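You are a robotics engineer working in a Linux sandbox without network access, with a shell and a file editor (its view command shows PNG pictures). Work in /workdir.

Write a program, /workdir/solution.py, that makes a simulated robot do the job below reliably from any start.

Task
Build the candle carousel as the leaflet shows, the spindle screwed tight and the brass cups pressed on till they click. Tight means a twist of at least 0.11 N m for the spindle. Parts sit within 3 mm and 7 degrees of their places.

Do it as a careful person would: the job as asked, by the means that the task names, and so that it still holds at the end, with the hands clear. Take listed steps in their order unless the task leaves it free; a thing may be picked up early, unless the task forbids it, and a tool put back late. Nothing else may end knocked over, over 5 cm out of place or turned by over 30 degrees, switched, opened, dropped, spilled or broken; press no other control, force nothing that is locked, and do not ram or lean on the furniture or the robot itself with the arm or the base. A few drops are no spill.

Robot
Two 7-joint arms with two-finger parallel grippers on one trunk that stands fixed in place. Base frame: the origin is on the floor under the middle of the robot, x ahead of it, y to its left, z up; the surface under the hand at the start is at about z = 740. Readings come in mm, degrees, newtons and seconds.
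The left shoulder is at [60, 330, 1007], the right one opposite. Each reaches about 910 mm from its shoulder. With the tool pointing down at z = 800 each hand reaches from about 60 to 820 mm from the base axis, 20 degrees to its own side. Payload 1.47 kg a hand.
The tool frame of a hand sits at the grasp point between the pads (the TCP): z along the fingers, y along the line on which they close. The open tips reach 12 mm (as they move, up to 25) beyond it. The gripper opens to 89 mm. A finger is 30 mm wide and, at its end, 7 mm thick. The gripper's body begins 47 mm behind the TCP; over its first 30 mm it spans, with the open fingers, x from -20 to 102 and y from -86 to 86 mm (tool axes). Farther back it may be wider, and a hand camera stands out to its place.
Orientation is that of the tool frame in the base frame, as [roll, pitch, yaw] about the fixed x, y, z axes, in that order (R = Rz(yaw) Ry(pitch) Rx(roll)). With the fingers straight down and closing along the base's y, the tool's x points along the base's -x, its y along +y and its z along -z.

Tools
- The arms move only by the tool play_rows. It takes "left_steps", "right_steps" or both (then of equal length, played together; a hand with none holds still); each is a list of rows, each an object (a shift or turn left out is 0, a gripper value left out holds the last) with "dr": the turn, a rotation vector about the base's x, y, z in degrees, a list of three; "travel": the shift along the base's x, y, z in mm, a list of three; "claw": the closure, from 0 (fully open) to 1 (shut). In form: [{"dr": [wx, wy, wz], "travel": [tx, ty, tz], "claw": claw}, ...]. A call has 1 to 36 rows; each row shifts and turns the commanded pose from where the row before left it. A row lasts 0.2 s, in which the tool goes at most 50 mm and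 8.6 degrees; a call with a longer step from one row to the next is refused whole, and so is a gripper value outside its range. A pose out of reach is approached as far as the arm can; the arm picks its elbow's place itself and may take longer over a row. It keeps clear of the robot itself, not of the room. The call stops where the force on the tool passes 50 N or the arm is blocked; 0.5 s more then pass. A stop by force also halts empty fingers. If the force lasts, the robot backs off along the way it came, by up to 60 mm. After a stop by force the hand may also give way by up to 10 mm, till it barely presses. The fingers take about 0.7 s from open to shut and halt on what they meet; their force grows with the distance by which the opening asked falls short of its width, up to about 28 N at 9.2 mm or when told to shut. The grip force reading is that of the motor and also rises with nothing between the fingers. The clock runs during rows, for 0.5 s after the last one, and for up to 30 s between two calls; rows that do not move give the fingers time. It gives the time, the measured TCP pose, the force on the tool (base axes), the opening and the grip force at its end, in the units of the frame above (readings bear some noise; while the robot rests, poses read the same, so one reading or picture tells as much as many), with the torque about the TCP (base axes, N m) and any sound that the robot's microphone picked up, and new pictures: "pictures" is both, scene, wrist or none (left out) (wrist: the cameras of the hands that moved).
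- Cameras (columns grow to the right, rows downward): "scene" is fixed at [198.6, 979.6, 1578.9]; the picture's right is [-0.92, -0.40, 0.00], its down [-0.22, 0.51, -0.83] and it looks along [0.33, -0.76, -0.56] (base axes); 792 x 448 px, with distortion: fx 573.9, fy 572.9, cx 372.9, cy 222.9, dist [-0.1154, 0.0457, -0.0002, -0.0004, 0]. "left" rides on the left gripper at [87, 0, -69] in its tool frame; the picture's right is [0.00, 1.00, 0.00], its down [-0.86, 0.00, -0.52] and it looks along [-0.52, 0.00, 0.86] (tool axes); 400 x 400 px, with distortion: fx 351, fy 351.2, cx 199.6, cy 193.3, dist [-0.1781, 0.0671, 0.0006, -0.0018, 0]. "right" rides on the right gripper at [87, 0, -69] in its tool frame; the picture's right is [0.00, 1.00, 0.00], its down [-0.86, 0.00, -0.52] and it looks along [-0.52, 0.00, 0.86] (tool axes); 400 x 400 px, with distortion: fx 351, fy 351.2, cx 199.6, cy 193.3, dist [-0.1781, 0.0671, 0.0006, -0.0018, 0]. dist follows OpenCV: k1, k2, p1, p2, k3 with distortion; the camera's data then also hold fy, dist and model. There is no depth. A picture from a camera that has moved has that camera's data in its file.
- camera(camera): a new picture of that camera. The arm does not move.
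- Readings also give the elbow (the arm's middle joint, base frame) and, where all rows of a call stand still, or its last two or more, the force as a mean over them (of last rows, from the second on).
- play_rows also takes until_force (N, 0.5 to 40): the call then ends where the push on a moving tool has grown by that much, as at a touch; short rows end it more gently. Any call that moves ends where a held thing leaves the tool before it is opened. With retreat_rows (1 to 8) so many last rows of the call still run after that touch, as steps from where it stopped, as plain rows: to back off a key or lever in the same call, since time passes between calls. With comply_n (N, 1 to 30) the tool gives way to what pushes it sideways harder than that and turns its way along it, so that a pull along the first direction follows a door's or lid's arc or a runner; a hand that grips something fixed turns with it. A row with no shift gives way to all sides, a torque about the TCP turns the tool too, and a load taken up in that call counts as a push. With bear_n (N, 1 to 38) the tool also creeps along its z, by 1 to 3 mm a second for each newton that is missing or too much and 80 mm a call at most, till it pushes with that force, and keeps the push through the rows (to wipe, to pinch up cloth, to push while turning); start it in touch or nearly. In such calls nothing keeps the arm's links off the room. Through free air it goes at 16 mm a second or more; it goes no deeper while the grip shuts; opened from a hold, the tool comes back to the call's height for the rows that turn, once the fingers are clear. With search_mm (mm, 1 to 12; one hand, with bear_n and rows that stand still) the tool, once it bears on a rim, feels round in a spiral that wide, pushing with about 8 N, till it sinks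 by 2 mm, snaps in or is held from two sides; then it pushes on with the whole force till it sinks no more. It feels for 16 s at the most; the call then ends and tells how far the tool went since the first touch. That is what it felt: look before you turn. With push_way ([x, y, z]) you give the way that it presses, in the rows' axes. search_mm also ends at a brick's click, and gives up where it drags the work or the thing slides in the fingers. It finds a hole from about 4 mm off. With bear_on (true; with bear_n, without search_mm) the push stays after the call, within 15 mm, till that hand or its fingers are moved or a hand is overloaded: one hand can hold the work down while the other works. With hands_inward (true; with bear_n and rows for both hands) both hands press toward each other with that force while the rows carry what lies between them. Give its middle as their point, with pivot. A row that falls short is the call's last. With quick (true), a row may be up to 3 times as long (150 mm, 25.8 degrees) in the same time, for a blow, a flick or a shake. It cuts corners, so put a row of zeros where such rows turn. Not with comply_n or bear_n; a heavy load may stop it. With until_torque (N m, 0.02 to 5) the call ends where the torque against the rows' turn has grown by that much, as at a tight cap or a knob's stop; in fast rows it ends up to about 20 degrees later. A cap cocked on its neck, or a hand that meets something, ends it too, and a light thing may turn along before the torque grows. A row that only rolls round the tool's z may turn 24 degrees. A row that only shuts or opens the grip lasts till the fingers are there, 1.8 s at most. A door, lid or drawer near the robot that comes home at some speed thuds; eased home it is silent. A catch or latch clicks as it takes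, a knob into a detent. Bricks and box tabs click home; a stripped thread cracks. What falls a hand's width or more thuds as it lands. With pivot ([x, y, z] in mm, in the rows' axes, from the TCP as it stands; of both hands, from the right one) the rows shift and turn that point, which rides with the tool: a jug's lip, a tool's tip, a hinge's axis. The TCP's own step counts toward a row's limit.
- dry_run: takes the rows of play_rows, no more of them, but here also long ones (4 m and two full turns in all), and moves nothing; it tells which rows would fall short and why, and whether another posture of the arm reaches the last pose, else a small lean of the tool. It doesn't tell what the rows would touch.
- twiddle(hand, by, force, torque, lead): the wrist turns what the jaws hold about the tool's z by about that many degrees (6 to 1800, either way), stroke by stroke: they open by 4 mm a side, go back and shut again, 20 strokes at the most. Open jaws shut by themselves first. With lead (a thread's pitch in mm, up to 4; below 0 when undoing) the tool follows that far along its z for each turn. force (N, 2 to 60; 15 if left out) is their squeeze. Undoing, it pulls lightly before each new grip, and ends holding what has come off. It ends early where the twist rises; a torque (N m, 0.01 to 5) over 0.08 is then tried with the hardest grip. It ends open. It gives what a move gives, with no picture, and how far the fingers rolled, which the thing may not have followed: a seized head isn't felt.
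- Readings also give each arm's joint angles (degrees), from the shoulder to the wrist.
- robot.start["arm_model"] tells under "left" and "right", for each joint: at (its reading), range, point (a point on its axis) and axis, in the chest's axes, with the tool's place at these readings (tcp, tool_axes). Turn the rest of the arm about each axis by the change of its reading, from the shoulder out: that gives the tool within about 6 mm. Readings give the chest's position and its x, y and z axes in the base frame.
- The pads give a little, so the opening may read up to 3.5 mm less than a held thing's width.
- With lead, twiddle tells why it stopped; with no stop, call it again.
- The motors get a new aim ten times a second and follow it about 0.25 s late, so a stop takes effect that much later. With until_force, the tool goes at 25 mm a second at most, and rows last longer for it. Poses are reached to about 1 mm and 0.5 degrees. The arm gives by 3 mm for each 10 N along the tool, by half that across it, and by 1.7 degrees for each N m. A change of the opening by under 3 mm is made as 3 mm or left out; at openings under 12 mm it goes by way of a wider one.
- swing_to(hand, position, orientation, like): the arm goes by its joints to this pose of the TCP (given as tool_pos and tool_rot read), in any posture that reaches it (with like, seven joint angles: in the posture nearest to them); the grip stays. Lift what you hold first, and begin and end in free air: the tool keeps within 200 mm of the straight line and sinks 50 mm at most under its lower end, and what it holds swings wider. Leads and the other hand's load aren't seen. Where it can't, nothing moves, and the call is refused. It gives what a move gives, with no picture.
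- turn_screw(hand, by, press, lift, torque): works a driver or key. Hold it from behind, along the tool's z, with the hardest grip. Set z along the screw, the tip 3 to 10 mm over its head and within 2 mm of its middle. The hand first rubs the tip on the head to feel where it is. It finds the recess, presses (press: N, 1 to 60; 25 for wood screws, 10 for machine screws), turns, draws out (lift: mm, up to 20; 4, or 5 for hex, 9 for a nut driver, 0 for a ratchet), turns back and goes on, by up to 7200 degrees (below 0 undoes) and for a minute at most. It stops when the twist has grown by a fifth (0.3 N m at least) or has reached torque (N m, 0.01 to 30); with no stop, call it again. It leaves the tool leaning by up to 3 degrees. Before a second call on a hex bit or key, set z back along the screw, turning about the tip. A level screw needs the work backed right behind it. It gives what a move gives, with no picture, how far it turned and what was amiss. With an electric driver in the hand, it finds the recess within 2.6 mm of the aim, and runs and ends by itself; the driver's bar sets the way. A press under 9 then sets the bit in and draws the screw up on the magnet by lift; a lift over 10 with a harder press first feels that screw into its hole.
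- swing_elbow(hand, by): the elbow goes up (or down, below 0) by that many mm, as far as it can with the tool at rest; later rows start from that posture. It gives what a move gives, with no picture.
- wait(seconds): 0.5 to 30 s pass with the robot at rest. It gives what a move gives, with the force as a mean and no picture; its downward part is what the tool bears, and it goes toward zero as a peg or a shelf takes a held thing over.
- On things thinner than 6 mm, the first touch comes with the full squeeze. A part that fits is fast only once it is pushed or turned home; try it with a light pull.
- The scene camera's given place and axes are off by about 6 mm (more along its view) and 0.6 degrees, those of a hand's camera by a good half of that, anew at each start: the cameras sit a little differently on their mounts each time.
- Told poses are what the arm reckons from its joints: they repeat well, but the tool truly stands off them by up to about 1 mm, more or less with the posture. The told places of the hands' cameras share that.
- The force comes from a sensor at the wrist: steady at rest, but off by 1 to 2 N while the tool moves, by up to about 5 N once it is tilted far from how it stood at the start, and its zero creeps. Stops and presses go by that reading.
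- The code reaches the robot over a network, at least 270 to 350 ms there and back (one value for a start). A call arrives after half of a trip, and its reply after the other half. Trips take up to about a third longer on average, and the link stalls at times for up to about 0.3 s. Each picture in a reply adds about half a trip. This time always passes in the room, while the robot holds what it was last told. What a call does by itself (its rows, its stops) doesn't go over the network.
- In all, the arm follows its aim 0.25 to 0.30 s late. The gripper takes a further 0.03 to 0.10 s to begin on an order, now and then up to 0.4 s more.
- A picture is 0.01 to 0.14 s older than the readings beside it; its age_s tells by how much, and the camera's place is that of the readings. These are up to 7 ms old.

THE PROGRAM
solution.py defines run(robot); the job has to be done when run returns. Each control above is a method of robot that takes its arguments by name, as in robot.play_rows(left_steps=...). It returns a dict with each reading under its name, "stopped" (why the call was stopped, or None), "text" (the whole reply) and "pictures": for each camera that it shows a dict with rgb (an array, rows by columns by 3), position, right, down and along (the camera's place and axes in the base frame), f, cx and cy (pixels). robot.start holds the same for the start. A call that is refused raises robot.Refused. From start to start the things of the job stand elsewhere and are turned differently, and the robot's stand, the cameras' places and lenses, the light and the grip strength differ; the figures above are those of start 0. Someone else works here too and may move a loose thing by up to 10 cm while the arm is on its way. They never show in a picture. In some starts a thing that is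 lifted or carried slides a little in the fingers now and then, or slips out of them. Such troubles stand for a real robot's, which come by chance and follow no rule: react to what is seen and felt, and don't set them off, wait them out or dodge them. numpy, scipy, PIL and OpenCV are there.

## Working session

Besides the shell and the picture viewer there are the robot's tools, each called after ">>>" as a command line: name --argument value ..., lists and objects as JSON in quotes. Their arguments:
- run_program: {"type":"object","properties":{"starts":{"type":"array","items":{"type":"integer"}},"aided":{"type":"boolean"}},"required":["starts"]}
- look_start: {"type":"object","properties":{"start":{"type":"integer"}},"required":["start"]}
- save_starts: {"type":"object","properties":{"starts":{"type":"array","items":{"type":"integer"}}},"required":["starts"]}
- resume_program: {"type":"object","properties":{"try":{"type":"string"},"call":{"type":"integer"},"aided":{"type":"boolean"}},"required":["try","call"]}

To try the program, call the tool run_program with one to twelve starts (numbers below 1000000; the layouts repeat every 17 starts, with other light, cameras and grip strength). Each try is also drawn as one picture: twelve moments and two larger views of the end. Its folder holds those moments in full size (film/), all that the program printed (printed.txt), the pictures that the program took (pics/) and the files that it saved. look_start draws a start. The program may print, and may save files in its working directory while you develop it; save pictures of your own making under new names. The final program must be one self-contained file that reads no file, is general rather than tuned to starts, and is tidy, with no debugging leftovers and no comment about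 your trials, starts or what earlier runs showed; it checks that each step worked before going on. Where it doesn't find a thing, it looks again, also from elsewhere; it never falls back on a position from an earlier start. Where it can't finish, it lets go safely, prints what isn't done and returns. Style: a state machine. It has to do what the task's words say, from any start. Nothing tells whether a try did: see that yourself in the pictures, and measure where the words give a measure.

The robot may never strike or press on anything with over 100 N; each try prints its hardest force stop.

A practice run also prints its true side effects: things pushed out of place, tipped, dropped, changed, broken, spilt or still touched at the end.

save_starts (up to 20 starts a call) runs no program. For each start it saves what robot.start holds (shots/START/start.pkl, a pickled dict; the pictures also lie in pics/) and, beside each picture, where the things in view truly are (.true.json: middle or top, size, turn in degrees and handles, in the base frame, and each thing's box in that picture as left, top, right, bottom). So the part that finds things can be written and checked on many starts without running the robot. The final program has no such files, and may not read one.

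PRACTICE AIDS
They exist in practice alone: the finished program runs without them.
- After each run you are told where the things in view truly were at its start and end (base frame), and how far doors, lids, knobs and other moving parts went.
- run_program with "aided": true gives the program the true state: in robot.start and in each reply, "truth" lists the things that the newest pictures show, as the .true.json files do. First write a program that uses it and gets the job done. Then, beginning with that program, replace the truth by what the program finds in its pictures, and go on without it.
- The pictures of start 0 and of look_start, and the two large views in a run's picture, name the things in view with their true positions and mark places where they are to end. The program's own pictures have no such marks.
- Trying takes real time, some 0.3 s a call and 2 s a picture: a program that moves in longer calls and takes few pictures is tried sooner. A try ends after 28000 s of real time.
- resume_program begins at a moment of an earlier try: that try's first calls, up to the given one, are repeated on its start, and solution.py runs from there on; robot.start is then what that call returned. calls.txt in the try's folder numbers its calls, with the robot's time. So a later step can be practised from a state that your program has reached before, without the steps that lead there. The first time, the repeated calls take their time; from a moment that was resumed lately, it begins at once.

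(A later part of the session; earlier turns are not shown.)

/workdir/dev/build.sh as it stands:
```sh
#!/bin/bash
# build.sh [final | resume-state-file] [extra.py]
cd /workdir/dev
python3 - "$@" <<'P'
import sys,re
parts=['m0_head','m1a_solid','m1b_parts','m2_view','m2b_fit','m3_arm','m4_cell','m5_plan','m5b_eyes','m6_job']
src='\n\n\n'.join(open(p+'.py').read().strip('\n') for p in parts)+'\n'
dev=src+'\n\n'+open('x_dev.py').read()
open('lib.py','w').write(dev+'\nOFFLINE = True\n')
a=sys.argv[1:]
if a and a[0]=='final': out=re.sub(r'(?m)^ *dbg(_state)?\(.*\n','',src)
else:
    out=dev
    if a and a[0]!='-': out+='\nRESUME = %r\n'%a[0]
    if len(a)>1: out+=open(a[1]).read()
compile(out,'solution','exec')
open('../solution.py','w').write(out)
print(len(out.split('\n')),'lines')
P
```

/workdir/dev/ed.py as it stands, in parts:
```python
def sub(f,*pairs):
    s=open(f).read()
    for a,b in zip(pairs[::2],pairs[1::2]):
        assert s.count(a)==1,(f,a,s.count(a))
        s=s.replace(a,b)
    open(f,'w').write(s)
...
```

```bash
cd /workdir/dev; cat m6_job.py x_dev.py
```

```text
# ---------------------------------------------------------------- the job, as a state machine

HOVER, THREAD = 14.0, 6.0
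PATIENCE, MOST_STATES = 70, 700


class Job:
    """Each state is a method that does its part, checks it, and returns the next state."""

    def __init__(self, robot):
        self.cell = Cell(robot)
        self.eyes = Eyes(self.cell)
        self.thing = self.seat = None
        self.views, self.spots, self.setbacks, self.doubtful = [], [], [], []
        self.surveys = self.effort = self.to_turn = 0
        self.base_placed = self.tight = self.inspected = False

    def run(self, state):
        for _ in range(MOST_STATES):
            if not state or self.effort > PATIENCE:
                break
            dbg_state(self, state)
            self.effort += 1
            try:
                state = state()
            except (Trouble, ArithmeticError, LookupError, ValueError) as trouble:
                dbg("TROUBLE", __import__("traceback").format_exc(-2))
                print(f"{state.__name__}: {trouble}")
                state = self.recover
        self.finish()

    @property
    def base(self):
        return self.cell.all_of(BASE)[0]

    def mounted(self, kind):
        return [thing for thing in self.cell.all_of(kind) if thing.host]

    def open_seats(self):
        """The kind of part and the seats (host, offset) of the leaflet's first unfinished step."""
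        hubs = self.mounted(HUB)
        steps = [(SPINDLE, [(self.base, pose(EZ * BASE_TOP))]),
                 (CUP, [(self.base, pose(stud)) for stud in STUDS]),
                 (CANDLE, [(cup, pose(EZ * CUP_FLOOR)) for cup in self.mounted(CUP)]),
                 (HUB, [(spindle, pose(EZ * HUB_SEAT)) for spindle in self.mounted(SPINDLE)]),
                 (VANE, [(hub, slot) for hub in hubs for slot in SLOTS[0::2]]),
                 (VANE, [(hub, slot) for hub in hubs for slot in SLOTS[1::2]])]
        for kind, seats in steps:
            seats = [(host, offset) for host, offset in seats
                     if not any(t.host is host and norm(t.offset[:3, 3] - offset[:3, 3]) < 12 for t in self.mounted(kind))]
            if seats:
                return kind, seats
        return None, []

    def base_spots(self):
        """Places for the base as (cost, pose): in reach of both hands, with room round it, above all to the vanes."""
        base, cell = self.base, self.cell
        grid = np.r_[np.mgrid[370:600:15, -150:240:15, TABLE:TABLE + 1].reshape(3, -1).T, [base.pose[:3, 3]]]
        costs = sum(0.004 * np.maximum(0, norm(grid[:, :2] - shoulder[:2]) - 560) ** 2 for shoulder in SHOULDER.values())
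        costs += 6 * (norm(grid - base.pose[:3, 3]) > 1) + 0.002 * np.maximum(0, 400 - grid[:, 0]) ** 2
        for cloud, wanted in [(t.cloud, 230 if t.kind is VANE else 140) for t in cell.things if t is not base] + [(cell.room.cloud, 120)]:
            gap = cKDTree(cloud[:, :2]).query(grid[:, :2])[0]
            costs += 0.002 * np.maximum(0, wanted - gap) ** 2 + 1000 * (gap < 97)
        return [(costs[k], pose(grid[k], base.pose[:3, :3])) for k in np.argsort(costs)[:6]]

    def planner(self):
        if self.thing.kind is BASE:
            return Planner(self.cell, self.thing, self.spots)
        return Planner(self.cell, self.thing, [(0, host.pose @ offset) for host, offset in self.open_seats()[1]])

    # ---- getting to know the workplace

    def orient(self):
        cell = self.cell
        views = [cell.view_of(name, picture) for name, picture in cell.reading["pictures"].items()]
        elsewhere = [200, 320, 60]
        while not self.eyes.find_room(views):
            if not elsewhere:
                raise Trouble("the racks are not to be seen")
            views += self.eyes.look_at("left", [640, elsewhere.pop(0), TABLE], (430,), (56, 48), lambda sight: abs(heading(sight)))
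        return self.survey

    def survey(self):
        cell = self.cell
        if any(thing.hand for thing in cell.things):
            return self.put_down
        self.views = self.eyes.survey((0, 40, -40)[self.surveys % 3])
        self.surveys += 1
        if not cell.things:
            cell.things = [Thing(CANDLE, cell.room.pose @ pose(hole)) for hole in Room.HOLES]
        self.eyes.take_stock(self.views, np.array([600, 0]), 900)
        if not cell.all_of(BASE):
            raise Trouble("the base is not to be seen")
        cell.floor = TABLE + 55
        return self.calibrate if cell.doubt > 1 else self.choose

    def calibrate(self):
        cell = self.cell
        self.eyes.calibrate(self.base)
        for view in self.views:
            view.place(cell.mounts[view.name])
            view.doubt = 1.5
        racks = Body(Room.RACKS, cell.room.pose, LEVEL)
        fit([racks], self.views, cell.shapes()[:-1])
        dbg("room", racks.pose[:3, 3], heading(racks.pose[:, 0]), racks.support, racks.count)
        if racks.good(0.5, 60):
            cell.room = Room(racks.pose)
        self.eyes.take_stock(self.views, np.array([600, 0]), 900)
        return self.choose

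    # ---- fetching a part

    def choose(self):
        cell = self.cell
        if any(thing.hand for thing in cell.things):
            return self.bring
        if not self.base_placed:
            self.spots, self.thing = self.base_spots(), self.base
            dbg("base spots", [(c, T[:2, 3]) for c, T in self.spots[:3]])
            if norm(self.spots[0][1][:3, 3] - self.base.pose[:3, 3]) > 1:
                return self.locate
            self.base_placed = True
        if self.doubtful:
            self.thing = self.doubtful.pop(0)
            return self.check_seat if self.thing.host else self.choose
        if self.mounted(SPINDLE) and not self.tight:
            return self.screw_in if self.to_turn > 0 else self.tighten
        kind, seats = self.open_seats()
        if not kind:
            return None if self.inspected else self.inspect
        loose = [thing for thing in cell.all_of(kind) if thing.loose]
        if not loose:
            return self.survey
        self.thing = min(loose, key=lambda thing: norm(thing.spot - self.base.spot) + 300 * len(self.failed_on(thing)))
        return self.locate

    def failed_on(self, thing):
        return [grasp for spot, grasp in self.setbacks if norm(spot - thing.spot) < 25]

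    def locate(self):
        kind, spot = self.thing.kind, self.thing.spot
        self.views = self.eyes.look_twice(marks_of(self.thing), (230, 280) if kind.reach < 80 else (290, 250), [self.thing])
        seen = [thing for thing in self.eyes.take_stock(self.views, spot, 150) if thing.kind is kind]
        if not seen:
            return self.survey
        self.thing = min(seen, key=lambda thing: norm(thing.spot - spot))
        return self.pick if norm(self.thing.spot - spot) < 40 else self.locate

    def pick(self):
        cell, thing = self.cell, self.thing
        stance = self.planner().pick(self.failed_on(thing))
        self.setbacks.append((thing.spot, stance and stance.grasp))
        if not stance:
            print(f"no grasp for a {thing.kind.name} as it lies")
            return self.choose
        hand, grasp, self.inspected = stance.hand, stance.grasp, False
        dbg("pick", hand, thing.kind.grasps.index(grasp), stance.cost, stance.q, stance.tool[:3, 2])
        cell.park(OTHER[hand])
        cell.set_opening(hand, grasp.opening)
        cell.go(hand, stance.back)
        view = cell.look(hand)
        evidence = [Evidence(view, cell.shapes([thing]))]
        body = self.eyes.refit(thing, self.views + [view], evidence, view)
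        dbg("  before", body.support, body.count, body.match, apart(body.pose, thing.pose))
        if not body.good() or body.match < 0.4 or norm(put(body.pose, thing.kind.anchor) - thing.spot) > 5:
            return self.locate
        part = like(thing.kind, body.pose, stance.part)
        cell.close_on(hand, grasp, part @ grasp.tool)
        thing.rest, thing.hand, thing.grasp, self.seat = part[:3, :3], hand, grasp, self.seat_under(thing)
        thing.in_hand = grasp.in_hand if not np.allclose(grasp.in_hand @ grasp.tool, np.eye(4)) else inv(cell.tool(hand)) @ part
        if self.seat:
            return self.mount
        dbg("  slide", stance.slide)
        if stance.slide.any():
            cell.move(hand, shifted(cell.tool(hand), stance.slide + EZ * 2), 4)
        cell.move(hand, shifted(cell.tool(hand), EZ * 25), 5)
        return self.bring

    def seat_under(self, thing):
        """The open seat that a part has entered part of the way, if any."""
        kind, seats = self.open_seats()
        for host, offset in seats if thing.kind is kind else ():
            seat = host.pose @ offset
            foot = put(inv(seat) @ thing.pose, kind.foot) - kind.foot
            if norm(foot[:2]) < 4 and abs(foot[2]) < kind.depth - 2 and apart(like(kind, thing.pose, seat), seat)[1] < 10:
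                return host, offset
        return None

    def hand_over(self):
        cell, thing, giver = self.cell, self.thing, self.thing.hand
        meeting = self.planner().meeting()
        if not meeting:
            return self.put_down
        taker, grasp = OTHER[giver], meeting.onward.grasp
        dbg("meeting", meeting.cost, meeting.tool[:3, 3], meeting.tool[:3, 2], meeting.onward.tool[:3, 2], meeting.q, meeting.onward.q)
        cell.park(taker)
        cell.go(giver, meeting.q)
        planned = meeting.onward.tool @ grasp.in_hand
        wish = lambda sight: 0.01 * (angle(sight, meeting.onward.tool[:3, 2]) - 70) ** 2
        views = [cell.look(giver)] + self.eyes.look_at(taker, marks_of(thing), (240, 290), STEEP + (20, 5), wish, [thing])
        self.eyes.measure_held(thing, views, views[0])
        tool = like(thing.kind, thing.pose, planned) @ grasp.tool
        back = follow(taker, meeting.onward.back, drawn_back(tool))
        if back is None or not self.hands_fit(giver, grasp, tool):
            return self.hand_over
        cell.set_opening(taker, grasp.opening)
        cell.go(taker, back, False)
        views.append(cell.look(taker))
        body = self.eyes.held_body(thing, views, views[-1])
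        part = like(thing.kind, body.pose, planned)
        if not self.hands_fit(giver, grasp, part @ grasp.tool):
            return self.hand_over
        cell.close_on(taker, grasp, part @ grasp.tool)
        thing.hand, thing.grasp, thing.in_hand = taker, grasp, inv(cell.tool(taker)) @ part
        cell.disengage(giver)
        return self.bring

    def hands_fit(self, giver, grasp, tool):
        return box_gap(grasp.boxes, put(inv(tool) @ self.cell.tool(giver), box_points(self.thing.grasp.boxes))) > 4

    def put_down(self):
        """Lay the held part on a free spot: upright if it can stand, or else as it lay before."""
        cell, thing, hand = self.cell, self.thing, self.thing.hand
        planner = self.planner()
        attitudes = [UPRIGHT] * thing.kind.stands + [thing.rest] + list(thing.kind.rests[::25])
        stance = next(filter(None, (planner.resting(hand, thing.grasp, thing.in_hand, a) for a in attitudes)), None)
        if not stance:
            raise Trouble(f"no place to lay the {thing.kind.name} down")
        self.set_down(stance)
        return self.locate

    def set_down(self, stance):
        cell, hand = self.cell, self.thing.hand
        above = follow(hand, stance.q, shifted(stance.tool, EZ * HOVER))
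        cell.go(hand, stance.q if above is None else above)
        cell.glide(hand, shifted(stance.tool, EZ * -3), 2, until_force=4)
        dbg("  lowered", cell.tool(hand)[2, 3] - stance.tool[2, 3], cell.force(hand))
        self.thing.hand = None
        cell.disengage(hand)

    # ---- mounting it

    def bring(self):
        cell, thing, hand = self.cell, self.thing, self.thing.hand
        planner = self.planner()
        stance = thing.grasp.fitting and planner.placing(hand, thing.grasp, thing.in_hand, planner.goals, cell.joints(hand))
        if not stance:
            return self.hand_over
        dbg("bring", stance.cost, stance.q, stance.tool[:3, 2])
        if thing.kind is BASE:
            self.set_down(stance)
            self.base_placed = True
            return self.inspect
        above = follow(hand, stance.q, shifted(stance.tool, EZ * (thing.kind.depth + HOVER + 22 * (thing.kind is VANE))))
        if above is None:
            return self.hand_over
        cell.park(OTHER[hand])
        cell.go(hand, above)
        self.seat = min(self.open_seats()[1], key=lambda seat: norm((seat[0].pose @ seat[1] - stance.part)[:3, 3]))
        return self.aim

    def goal_tool(self, height=0.0):
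        """The tool's pose with the held part at a height over its seat."""
        host, offset = self.seat
        return like(self.thing.kind, host.pose @ offset @ pose(EZ * height), self.thing.pose) @ inv(self.thing.in_hand)

    def aim(self):
        """Bring the part's foot square over its seat, by the hand's own camera and the other's from the side."""
        cell, thing, hand, host = self.cell, self.thing, self.thing.hand, self.seat[0]
        foot = put(host.pose @ self.seat[1], thing.kind.foot) + EZ * thing.kind.depth
        marks = foot + np.outer((26, 18, 8, 0, -4), EZ)
        own = cell.tool(hand)[:3, :3] @ LENS[:3, 2]
        wish = lambda sight: 25 * (unit(sight[:2]) @ unit(own[:2])) ** 2
        side = self.eyes.look_at(OTHER[hand], marks, (230, 280), SHALLOW, wish, [thing, host])
        if not side:
            raise Trouble(f"the {OTHER[hand]} camera gets no view of the seat")
        for leeway in (1, 1, 1.3, 1.7, 2.5):
            views = [cell.look(hand)] + (side or [cell.look(OTHER[hand])])
            side = []
            if not self.eyes.measure_held(thing, views, views[0], host):
                raise Trouble(f"the {host.kind.name} doesn't show below the {thing.kind.name}")
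            hover = self.goal_tool(thing.kind.depth + HOVER)
            miss, twist = put(hover @ thing.in_hand, thing.kind.foot) - put(thing.pose, thing.kind.foot), apart(hover, cell.tool(hand))[1]
            dbg("  aim", miss, twist)
            if norm(miss[:2]) > 15 or twist > 12:
                return self.bring
            cell.move(hand, hover, 4, 0.3)
            dbg("  moved", (cell.tool(hand) - hover)[:3, 3])
            if norm(miss) < 1.5 * leeway and twist < max(1.5, 80 / thing.kind.reach) * leeway:
                cell.move(hand, self.goal_tool(thing.kind.depth + 5), 4, 0.3)
                return self.mount
        raise Trouble(f"the {thing.kind.name} doesn't come to rest over its seat")

    def height(self):
        """How far the held part is above its seat."""
        return (self.cell.tool(self.thing.hand) - self.goal_tool())[2, 3]

    def mount(self):
        cell, thing, hand, kind = self.cell, self.thing, self.thing.hand, self.thing.kind
        zero, cell.sounds = cell.force(hand), []
        stop = cell.glide(hand, self.goal_tool(-6), 2, until_force=4)
        dbg("  touch", bool(stop), self.height(), cell.force(hand), zero)
        clearance = {SPINDLE: THREAD + 2.5, CUP: 3.6}.get(kind, 2.5)
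        if self.height() > max(clearance, kind.depth - 6):
            cell.play(hand, [{}] * 2, bear_n=6, search_mm=4, push_way=[0, 0, -1])
            dbg("  search", self.height(), cell.force(hand), cell.reading["text"][:400])
        if kind is SPINDLE:
            home = self.height() < clearance and self.catch_thread()
        elif kind is CUP:
            home = self.push(zero, (10, 16, 22, 28, 34, 39, 43, 46, 48, 48) if self.height() < clearance else ())
        else:
            self.push(zero, (5, 8) if self.height() > 0.5 else ())
            home = self.height() < clearance
        if not home:
            cell.move(hand, self.goal_tool(kind.depth + HOVER), 4)
            raise Trouble(f"the {kind.name} doesn't go home")
        thing.hand, (thing.host, thing.offset) = None, self.seat
        self.effort, cell.unrest, self.setbacks, self.doubtful = 0, 0, [], [thing]
        cell.disengage(hand)
        views = [cell.look(h) for h in HANDS]
        dbg("  truth", [(t["name"], t["centre"], t["tilt"]) for t in cell.reading.get("truth", []) if norm(np.array(t["centre"])[:2] - self.base.spot[:2]) < 130])
        if kind is not VANE:
            self.eyes.track_base(self.base, views)
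        if kind is CUP or self.eyes.sits(thing, views):
            self.doubtful = []
        return self.choose

    def push(self, zero, forces):
        """Press the part down harder and harder till it clicks, and ease off again. Tells whether it clicked."""
        cell, hand = self.cell, self.thing.hand
        clicked = False
        for force in forces:
            cell.press(hand, force, zero)
            dbg("  press", force, self.height(), cell.force(hand) - zero, np.array(cell.reading[hand + "_ft_torque"]))
            clicked = any("snap" in sound or "click" in sound for sound in cell.sounds)
            if clicked:
                break
        for _ in range(4):
            if cell.press(hand, 0, zero) < 4:
                break
        return clicked

    def catch_thread(self):
        """Turn the spindle back as far as the wrist goes, then forward, pressing lightly."""
        cell, hand = self.cell, self.thing.hand
        pivot = (self.thing.pose - cell.tool(hand))[:3, 3].tolist()
        back = round((cell.joints(hand)[6] * MIRROR[hand][6] + 120) / 8)
        for rows in ([{"dr": [0, 0, 8]}] * back, [{"dr": [0, 0, -8]}] * 31):
            stop = cell.play(hand, rows, bear_n=4, pivot=pivot)
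            dbg("  thread", stop, self.height(), cell.force(hand), cell.joints(hand))
        self.to_turn = 360 * THREAD
        return True

    # ---- screwing the spindle down

    def grip_collar(self):
        """Take the spindle's collar from above with the handier hand; returns the hand and its pose."""
        cell, spindle = self.cell, self.mounted(SPINDLE)[0]
        grasp, lift = next(g for g in SPINDLE.grasps if g.fitting), EZ * (BASE_TOP + 2)
        middle, before = np.array([0, 0, 0, 120, 0, 70, 0]), self.base.pose[:3, 3]
        planner = Planner(cell, spindle, [(0, shifted(self.base.pose, lift))])
        stance = min(filter(None, (planner.placing(h, grasp, grasp.in_hand, planner.goals, middle) for h in HANDS)), key=lambda s: s.cost)
        hand = stance.hand
        cell.park(OTHER[hand])
        cell.set_opening(hand, grasp.opening)
        cell.go(hand, stance.back)
        view = cell.look(hand)
        if not self.eyes.track_base(self.base, [view], view) or norm(self.base.pose[:3, 3] - before) > 20:
            raise Trouble("the base is not where it was")
        tool = shifted(stance.tool, self.base.pose[:3, 3] - before)
        dbg("  collar", hand, stance.q, tool[:3, 3] - stance.tool[:3, 3])
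        cell.close_on(hand, grasp, tool)
        return hand, tool

    def screw_in(self):
        cell = self.cell
        hand, tool = self.grip_collar()
        while self.to_turn > 30:
            reply = cell.call("twiddle", hand=hand, by=min(self.to_turn, 720), force=15, lead=1.0)
            self.to_turn -= max(90, reply["fingers rolled"])
            dbg("  twiddle", self.to_turn, reply["stopped"], cell.tool(hand)[:3, 3] - tool[:3, 3])
            axes = cell.tool(hand)[:3, :3]
            cell.move(hand, pose(tool[:3, 3], align(axes[:, 2], -EZ) @ axes), 5, 0.5)
        self.to_turn = 0
        cell.disengage(hand)
        return self.tighten

    def tighten(self):
        """Turn on in small steps, bearing down so that the base holds, till the wrist reads enough twist."""
        cell = self.cell
        hand, _ = self.grip_collar()
        zero, twists = cell.reading[hand + "_ft_torque"][2], []
        while not self.tight and len(twists) < 24:
            cell.play(hand, [{"dr": [0, 0, -1.2]}] * 4, bear_n=13 + min(len(twists) // 2, 6))
            twists.append(cell.reading[hand + "_ft_torque"][2] - zero)
            self.tight = len(twists) > 1 and min(twists[-2:]) > 0.165
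        dbg("  twists", zero, twists)
        self.to_turn = 0 if self.tight else 500
        cell.disengage(hand)
        return self.inspect

    # ---- checking the work, and getting out of trouble

    def inspect(self):
        """Look the carousel over; parts that don't clearly sit in their places get a closer look."""
        parts = [thing for thing in self.cell.things if thing.host]
        marks = np.concatenate([marks_of(thing)[::3] for thing in parts] + [marks_of(self.base)])
        tall = self.mounted(HUB)
        views = self.eyes.look_twice(marks, (380, 430) if tall else (290, 340), parts + [self.base], SIDEWAYS if tall else STEEP)
        if not self.eyes.track_base(self.base, views):
            return self.survey
        fast = [CUP] + [SPINDLE] * self.tight
        self.doubtful = [thing for thing in parts if thing.kind not in fast and not self.eyes.sits(thing, views)]
        self.inspected = True
        return self.choose

    def check_seat(self):
        thing = self.thing
        self.views = self.eyes.look_twice(marks_of(thing), (230, 280), [thing], SIDEWAYS)
        if self.eyes.sits(thing, self.views):
            return self.choose
        body, off, twist = self.eyes.seated_body(thing, self.views, LOOSE)
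        if body.good(0.7, 30) and body.match > 0.5 and (off > 3.5 or twist > 7) and thing.kind is not SPINDLE:
            if not any(other.host is thing for other in self.cell.things):
                print(f"a {thing.kind.name} sits {off:.0f} mm and {twist:.0f} degrees off: it is set anew")
                thing.host, thing.pose = None, body.pose
                return self.pick
        elif body.match < 0.1 and body.in_sight > 100:
            print(f"a {thing.kind.name} is missing from its place")
            for other in [other for other in self.cell.things if other.host is thing] + [thing]:
                other.lose()
            return self.locate
        return self.choose

    def recover(self):
        cell = self.cell
        cell.unrest += 1
        for hand in HANDS:
            if cell.load(hand):
                cell.set_opening(hand, 0)
            else:
                cell.disengage(hand)
        if not cell.room:
            return self.orient
        return self.inspect if cell.all_of(BASE) and cell.doubt <= 1 else self.survey

    def finish(self):
        """Empty and clear the hands, and say what isn't done."""
        cell = self.cell
        for hand in HANDS:
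            with contextlib.suppress(Trouble):
                if cell.load(hand):
                    self.put_down()
            with contextlib.suppress(Trouble):
                cell.disengage(hand)
        for hand in HANDS:
            with contextlib.suppress(Trouble):
                cell.park(hand)
        undone = [f"{count - len(self.mounted(kind))} {kind.name}(s) not mounted" for kind, count in KIT.items()
                  if kind is not BASE and len(self.mounted(kind)) < count] + ["spindle not tight"] * (not self.tight)
        print("Not done: " + ", ".join(undone) if undone else "The carousel is built.")


def run(robot):
    job = Job(robot)
    job.run(job.orient)
# ---- dev hooks
import pickle as _pk, time as _tm, os as _os, io as _io, sys as _sys
_LOG = []; _N = [0]; _T0 = _tm.time(); _OUT = []; OFFLINE = False
def _fmt(x):
    if isinstance(x, np.ndarray): return '[' + ' '.join(_fmt(v) for v in x) + ']'
    if isinstance(x, (float, np.floating)): return '%.2f' % x if abs(x) < 10 else '%.1f' % x
    if isinstance(x, (list, tuple)): return '(' + ' '.join(_fmt(v) for v in x) + ')'
    return str(x)
def dbg(*a):
    line = ' '.join(_fmt(x) for x in a)
    if OFFLINE: _sys.stdout.write(line + '\n')
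    else:
        with open('dbg.txt', 'a') as f: f.write(line + '\n')
_KINDS = {k.name: k for k in KIT}
_GR = {id(g): (k.name, i) for k in KIT for i, g in enumerate(k.grasps)}
_LS = {id(s): (h, i) for h in HANDS for i, s in enumerate(LINK_SOLIDS[h])}
_CL = {c.__name__: c for c in (Job, Cell, Eyes, Thing, Room, View, Stance, Solid, Grasp)}
class _P(_pk.Pickler):
    def persistent_id(s, o):
        if isinstance(o, Kind): return ('k', o.name)
        if id(o) in _GR: return ('g',) + _GR[id(o)]
        if id(o) in _LS: return ('l',) + _LS[id(o)]
        if o is s.robot: return ('r',)
        if isinstance(o, type) and o.__name__ in _CL: return ('c', o.__name__)
class _U(_pk.Unpickler):
    def persistent_load(s, p):
        if p[0] == 'k': return _KINDS[p[1]]
        if p[0] == 'g': return _KINDS[p[1]].grasps[p[2]]
        if p[0] == 'l': return LINK_SOLIDS[p[1]][p[2]]
        if p[0] == 'c': return _CL[p[1]]
        return s.robot
def _solid_state(s): return (s.corners, s.material, s.crisp)
Solid.__getstate__ = _solid_state
Solid.__setstate__ = lambda s, st: Solid.__init__(s, *st)
def _view_state(v):
    d = dict(v.__dict__); d.pop('maps'); d['image'] = cv2.imencode('.png', (d['image'] * 64).round().clip(0, 255).astype(np.uint8))[1]; return d
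def _view_set(v, d):
    v.__dict__.update(d); v.image = v.image.astype(np.float32) if v.image.ndim == 3 else cv2.imdecode(v.image, 1).astype(np.float32) / 64; v.maps = v.materials()
View.__getstate__ = _view_state; View.__setstate__ = _view_set
def dbg_state(job, state):
    dbg('== %s call %d t %.0f real %.0f cpu %.0f' % (state.__name__, _N[0], job.cell.reading['t'], _tm.time() - _T0, _tm.process_time()), job.thing and job.thing.kind.name)
    if OFFLINE or state.__name__ in ('choose', 'recover'): return
    with open('state_%04d_%s.pkl' % (_N[0], state.__name__), 'wb') as f:
        p = _P(f); p.robot = job.cell.robot; p.dump(job)
def load_state(path, robot):
    u = _U(open(path, 'rb')); u.robot = robot; job = u.load()
    fresh = Job(type('R', (), {'start': {}})())
    for a, b in ((job, fresh), (job.cell, fresh.cell)):
        for k, v in b.__dict__.items(): a.__dict__.setdefault(k, v)
    for t in job.cell.things:
        if t.hand: job.cell.engaged.setdefault(t.hand, t.grasp.opening)
    n, name = _os.path.basename(path)[6:-4].split('_', 1); _N[0] = int(n)
    return job, getattr(job, name)
_call = Cell.call
def _logged(self, control, **a):
    try: reply = _call(self, control, **a)
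    except Trouble as e:
        dbg('   refused', str(e)[:300], a.get('like') and np.array(a['like']), a.get('hand') and self.joints(a['hand']), a.get('position')); raise
    _N[0] += 1
    if not OFFLINE:
        with open('log%d.pkl' % (_N[0] // 200), 'ab') as f: _pk.dump((_N[0], control, a, reply), f)
    extra = [l for l in reply['text'].split('\n') if 'sound' in l.lower() or 'heard' in l.lower()]
    if reply.get('stopped') or extra: dbg('   call', _N[0], control, reply.get('stopped'), extra)
    if control == 'swing_to':
        dq = abs(self.joints(a['hand']) - a['like']).max()
        if dq > 6: dbg('   swing dq', dq, self.joints(a['hand']), np.array(a['like']))
    return reply
Cell.call = _logged
_go = Cell.go
def _logged_go(self, hand, q, make_way=True):
    _go(self, hand, q, make_way)
    dq = abs(self.joints(hand) - q).max(); gap = self.surroundings(hand).gaps(self.joints(hand), NO_END)[0]
    if dq > 10 or gap < 12: dbg('   go dq', dq, 'gap', gap, self.joints(hand), q)
Cell.go = _logged_go
RESUME = None
def run(robot):
    if RESUME: job, state = load_state(RESUME, robot); job.cell.reading.update(robot.start)
    else: job = Job(robot); state = job.orient
    job.run(state)
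    dbg('end real %.0f' % (_tm.time() - _T0))
    for t in job.cell.things: dbg(t.kind.name, t.spot, t.pose[:3, 2], 'mounted' if t.host else t.hand or '')
```

```bash
cd /workdir/dev; cat off.py sm.py dd.sh ed.py x_short.py
```

```text
from lib import *
import lib, pickle, glob, types, time
def rundir(r): return glob.glob('/workdir/runs/%03d_start%s'%((r,'*') if isinstance(r,int) else r))[0]
def log(r):
    out={}
    for p in glob.glob(rundir(r)+'/log*.pkl'):
        f=open(p,'rb')
        while True:
            try: n,c,a,rep=pickle.load(f)
            except EOFError: break
            out[n]=(c,a,rep)
    return dict(sorted(out.items()))
class Diverged(BaseException): pass
class Replay:
    class Refused(Exception): pass
    def __init__(s,L,n,strict=True): s.L,s.n,s.strict=L,n,strict
    def __getattr__(s,name):
        def f(**a):
            s.n+=1
            if s.n not in s.L or s.L[s.n][0]!=name: raise Diverged((s.n,name,s.L.get(s.n,[None])[0]))
            return s.L[s.n][2]
        return f
def state(r,n,L=None,name='*'):
    p=sorted(glob.glob(rundir(r)+'/state_%04d_%s.pkl'%(n,name)),key=lambda p:__import__('os').path.getmtime(p))[0]
    return load_state(p,Replay(L or {},n))
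def view(job,L,n):
    c,a,rep=L[n]; cell=job.cell; keep=dict(cell.reading)
    for k in sorted(L):
        if k<=n: cell.reading.update(L[k][2])
    v=cell.view_of(a['camera'],rep['pictures'][a['camera']]); v.truth=rep.get('truth'); v.rgb=rep['pictures'][a['camera']]['rgb']; cell.reading=keep
    return v
PAL=np.array([(110,110,110),(120,200,230),(20,60,120),(0,0,255),(0,255,255),(255,0,0)],float)
def mats(v,scale=1):
    m=v.maps.copy(); m[...,GREY]*=1-m[...,BLACK]
    return cv2.resize(np.clip(m@PAL,0,255).astype(np.uint8),None,fx=scale,fy=scale,interpolation=cv2.INTER_NEAREST)[::-1,::-1]
def draw(v,items=(),scale=1,screens=None):
    im=np.clip(v.image[...,::-1]*130,0,255).astype(np.uint8); im=cv2.resize(im,None,fx=scale,fy=scale,interpolation=cv2.INTER_CUBIC)
    items=[(s,shifted(T,v.drift)) for s,T in items]
    for k,(solids,T) in enumerate(items):
        o=v.outline(solids,T,(v.screens if screens is None else screens)+items[:k]+items[k+1:],3)
        if not len(o): continue
        e=v.edges(o,T,3)
        for u,k in zip(v.pixels(put(T,o[:,:3])),e):
            cv2.circle(im,tuple(np.round((u+0.5)*scale-0.5).astype(int)),0 if scale<2 else 1,(0,255,0) if abs(k)<1.3 else (255,0,0) if np.isfinite(k) else (255,0,255),-1)
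    return np.ascontiguousarray(im[::-1,::-1])
def crop(im,v,spot,half,scale=1):
    u=(v.size-1-v.pixels(np.array(spot,float)))*scale; h=half*scale
    return cv2.getRectSubPix(np.ascontiguousarray(im),(2*h,2*h),tuple(u.astype(float)))
def grid(ims,name='a.png',cols=3):
    ims=list(ims)
    while len(ims)%cols: ims.append(np.zeros_like(ims[0]))
    cv2.imwrite('/workdir/view/'+name,np.vstack([np.hstack(ims[i:i+cols]) for i in range(0,len(ims),cols)]))
def cams(L): return [(n,a['camera']) for n,(c,a,r) in L.items() if c=='camera']
def brief(L,a,b,hands=HANDS):
    for n in range(a,b+1):
        if n not in L: continue
        c,ar,r=L[n]; h=ar.get('hand') or ar.get('camera') or ('left' if 'left_steps' in ar else 'right')
        if c=='camera': print(n,'camera',h); continue
        rows=ar.get(h+'_steps'); info=''
        if rows: info='%dx%s'%(len(rows),{k:np.round(v,1).tolist() for k,v in rows[0].items()})
        if c=='swing_to': info='like '+str(np.round(ar['like']).astype(int).tolist())
        print(n,c[:5],h[0],info,'| t%.0f'%r['t'],np.round(r[h+'_tool_pos']).astype(int).tolist(),'F',r[h+'_contact_force'],'o',r[h+'_opening'],np.round(r[h+'_joint angles']).astype(int).tolist(),(r['stopped'] or '')[:50])
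def pics(L,ns,name='a.png',cols=4,s=1):
    ims=[]
    for n in ns:
        c=L[n][1]['camera']; im=cv2.resize(np.ascontiguousarray(L[n][2]['pictures'][c]['rgb'][::-1,::-1,::-1]),None,fx=s,fy=s); cv2.putText(im,'%d %s'%(n,c),(5,15),0,0.5,(255,255,255)); ims.append(im)
    grid(ims,name,min(cols,len(ims)))
# sm.py RUN... : compact summary of runs
import sys,glob,re
for r in sys.argv[1:]:
    d=glob.glob('/workdir/runs/%03d_start%s'%(int(r.split(':')[0]),r.split(':')[1] if ':' in r else '*'))[0]
    lines=open(d+'/dbg.txt').read().split('\n'); out=[]; last=None
    for l in lines:
        m=re.match(r'== (\w+) call (\d+) t (\d+) real (\d+) cpu (\d+) (\w+)',l)
        if m:
            s,c,t,re_,cpu,k=m.groups(); last=(c,t,re_,cpu)
            if s=='choose': continue
            if s=='locate': out.append('\n %s:L%s'%(k,c))
            else: out.append({'pick':'P','bring':'b','aim':'A','mount':'M','hand_over':'H','recover':'R','inspect':'I','check_seat':'CS','put_down':'PD'}.get(s,s)+(c if s not in('bring','recover') else ''))
        elif l.startswith('pick '): p=l.split(); out.append('(%s g%s c%s)'%(p[1][0],p[2],p[3]))
        elif l.startswith('  aim'): out.append('.')
        elif l.startswith('  touch'): out.append('t'+l.split()[2]+('' if 'True' in l else '!'))
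        elif re.match(r'  search -?\d',l): out.append('S'+l.split()[1])
        elif l.startswith('  twists'): out.append('tw'+l[-18:])
        elif 'heard' in l and l.startswith('   call'): out.append('<'+l[l.index('heard')+7:].rstrip(')')+'>')
        elif re.match(r'(<run_path>\.|[A-Z]\w*Error)',l): out.append('!!'+l.replace('<run_path>.','')[:90]+'!!')
        elif l.startswith('   refused'): out.append('rf')
        elif l.startswith('   call') and 'as was asked' not in l: out.append('{'+l[8:110]+'}')
        elif l.startswith('calibrated'): out.append('cal'+l[11:20])
    print('#####',d[14:],'call,t,real,cpu',last); print(' '.join(out).replace('. .','..').replace('. .','..'))
#!/bin/bash
# dd.sh RUN START FROM TO : dbg lines between calls
awk -v a=$3 -v b=$4 '/^== /{c=$4} c>=a&&c<b' /workdir/runs/$(printf %03d $1)_start$2/dbg.txt | grep -v '^  File\|^    \|^$\|^Traceback\|^TROUBLE\|^  truth\|^The above\|^== choose\|as was asked' | cut -c1-${5:-230}
def sub(f,*pairs):
    s=open(f).read()
    for a,b in zip(pairs[::2],pairs[1::2]):
        assert s.count(a)==1,(f,a,s.count(a))
        s=s.replace(a,b)
    open(f,'w').write(s)
def between(f,a,b,new):
    s=open(f).read(); i=s.index(a); j=s.index(b,i) if b else len(s)
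    open(f,'w').write(s[:i]+new+s[j:])

PATIENCE = 36
```

```bash
cd /workdir/dev; python3 - <<'P'
from ed import *
sub('x_dev.py', "if 'sound' in l.lower() or 'heard' in l.lower()]", "if 'sound' in l.lower() or 'heard' in l.lower() or 'leant' in l or 'touch' in l and 'stopped' not in l]")
P
./build.sh - x_short.py; df -h /workdir; du -sh /workdir/runs /workdir/runs/018_start1; ls /workdir/runs/018_start1 | head -20; du -sh /workdir/runs/018_start1/*  | sort -h | tail -8
```

```text
2346 lines
Filesystem      Size  Used Avail Use% Mounted on
/dev/vda        252G  2.7G   79G   4% /
1.3G	/workdir/runs
calls.txt
dbg.txt
film
film.png
log0.pkl
log1.pkl
log2.pkl
log3.pkl
log4.pkl
log5.pkl
pics
printed.txt
solution.py
state_0000_orient.pkl
state_0000_survey.pkl
state_0021_calibrate.pkl
state_0049_locate.pkl
state_0053_pick.pkl
state_0065_inspect.pkl
state_0070_locate.pkl
2.0M	/workdir/runs/018_start1/state_0000_survey.pkl
2.4M	/workdir/runs/018_start1/film
18M	/workdir/runs/018_start1/log2.pkl
19M	/workdir/runs/018_start1/log1.pkl
20M	/workdir/runs/018_start1/log3.pkl
21M	/workdir/runs/018_start1/log0.pkl
26M	/workdir/runs/018_start1/log4.pkl
47M	/workdir/runs/018_start1/pics
```

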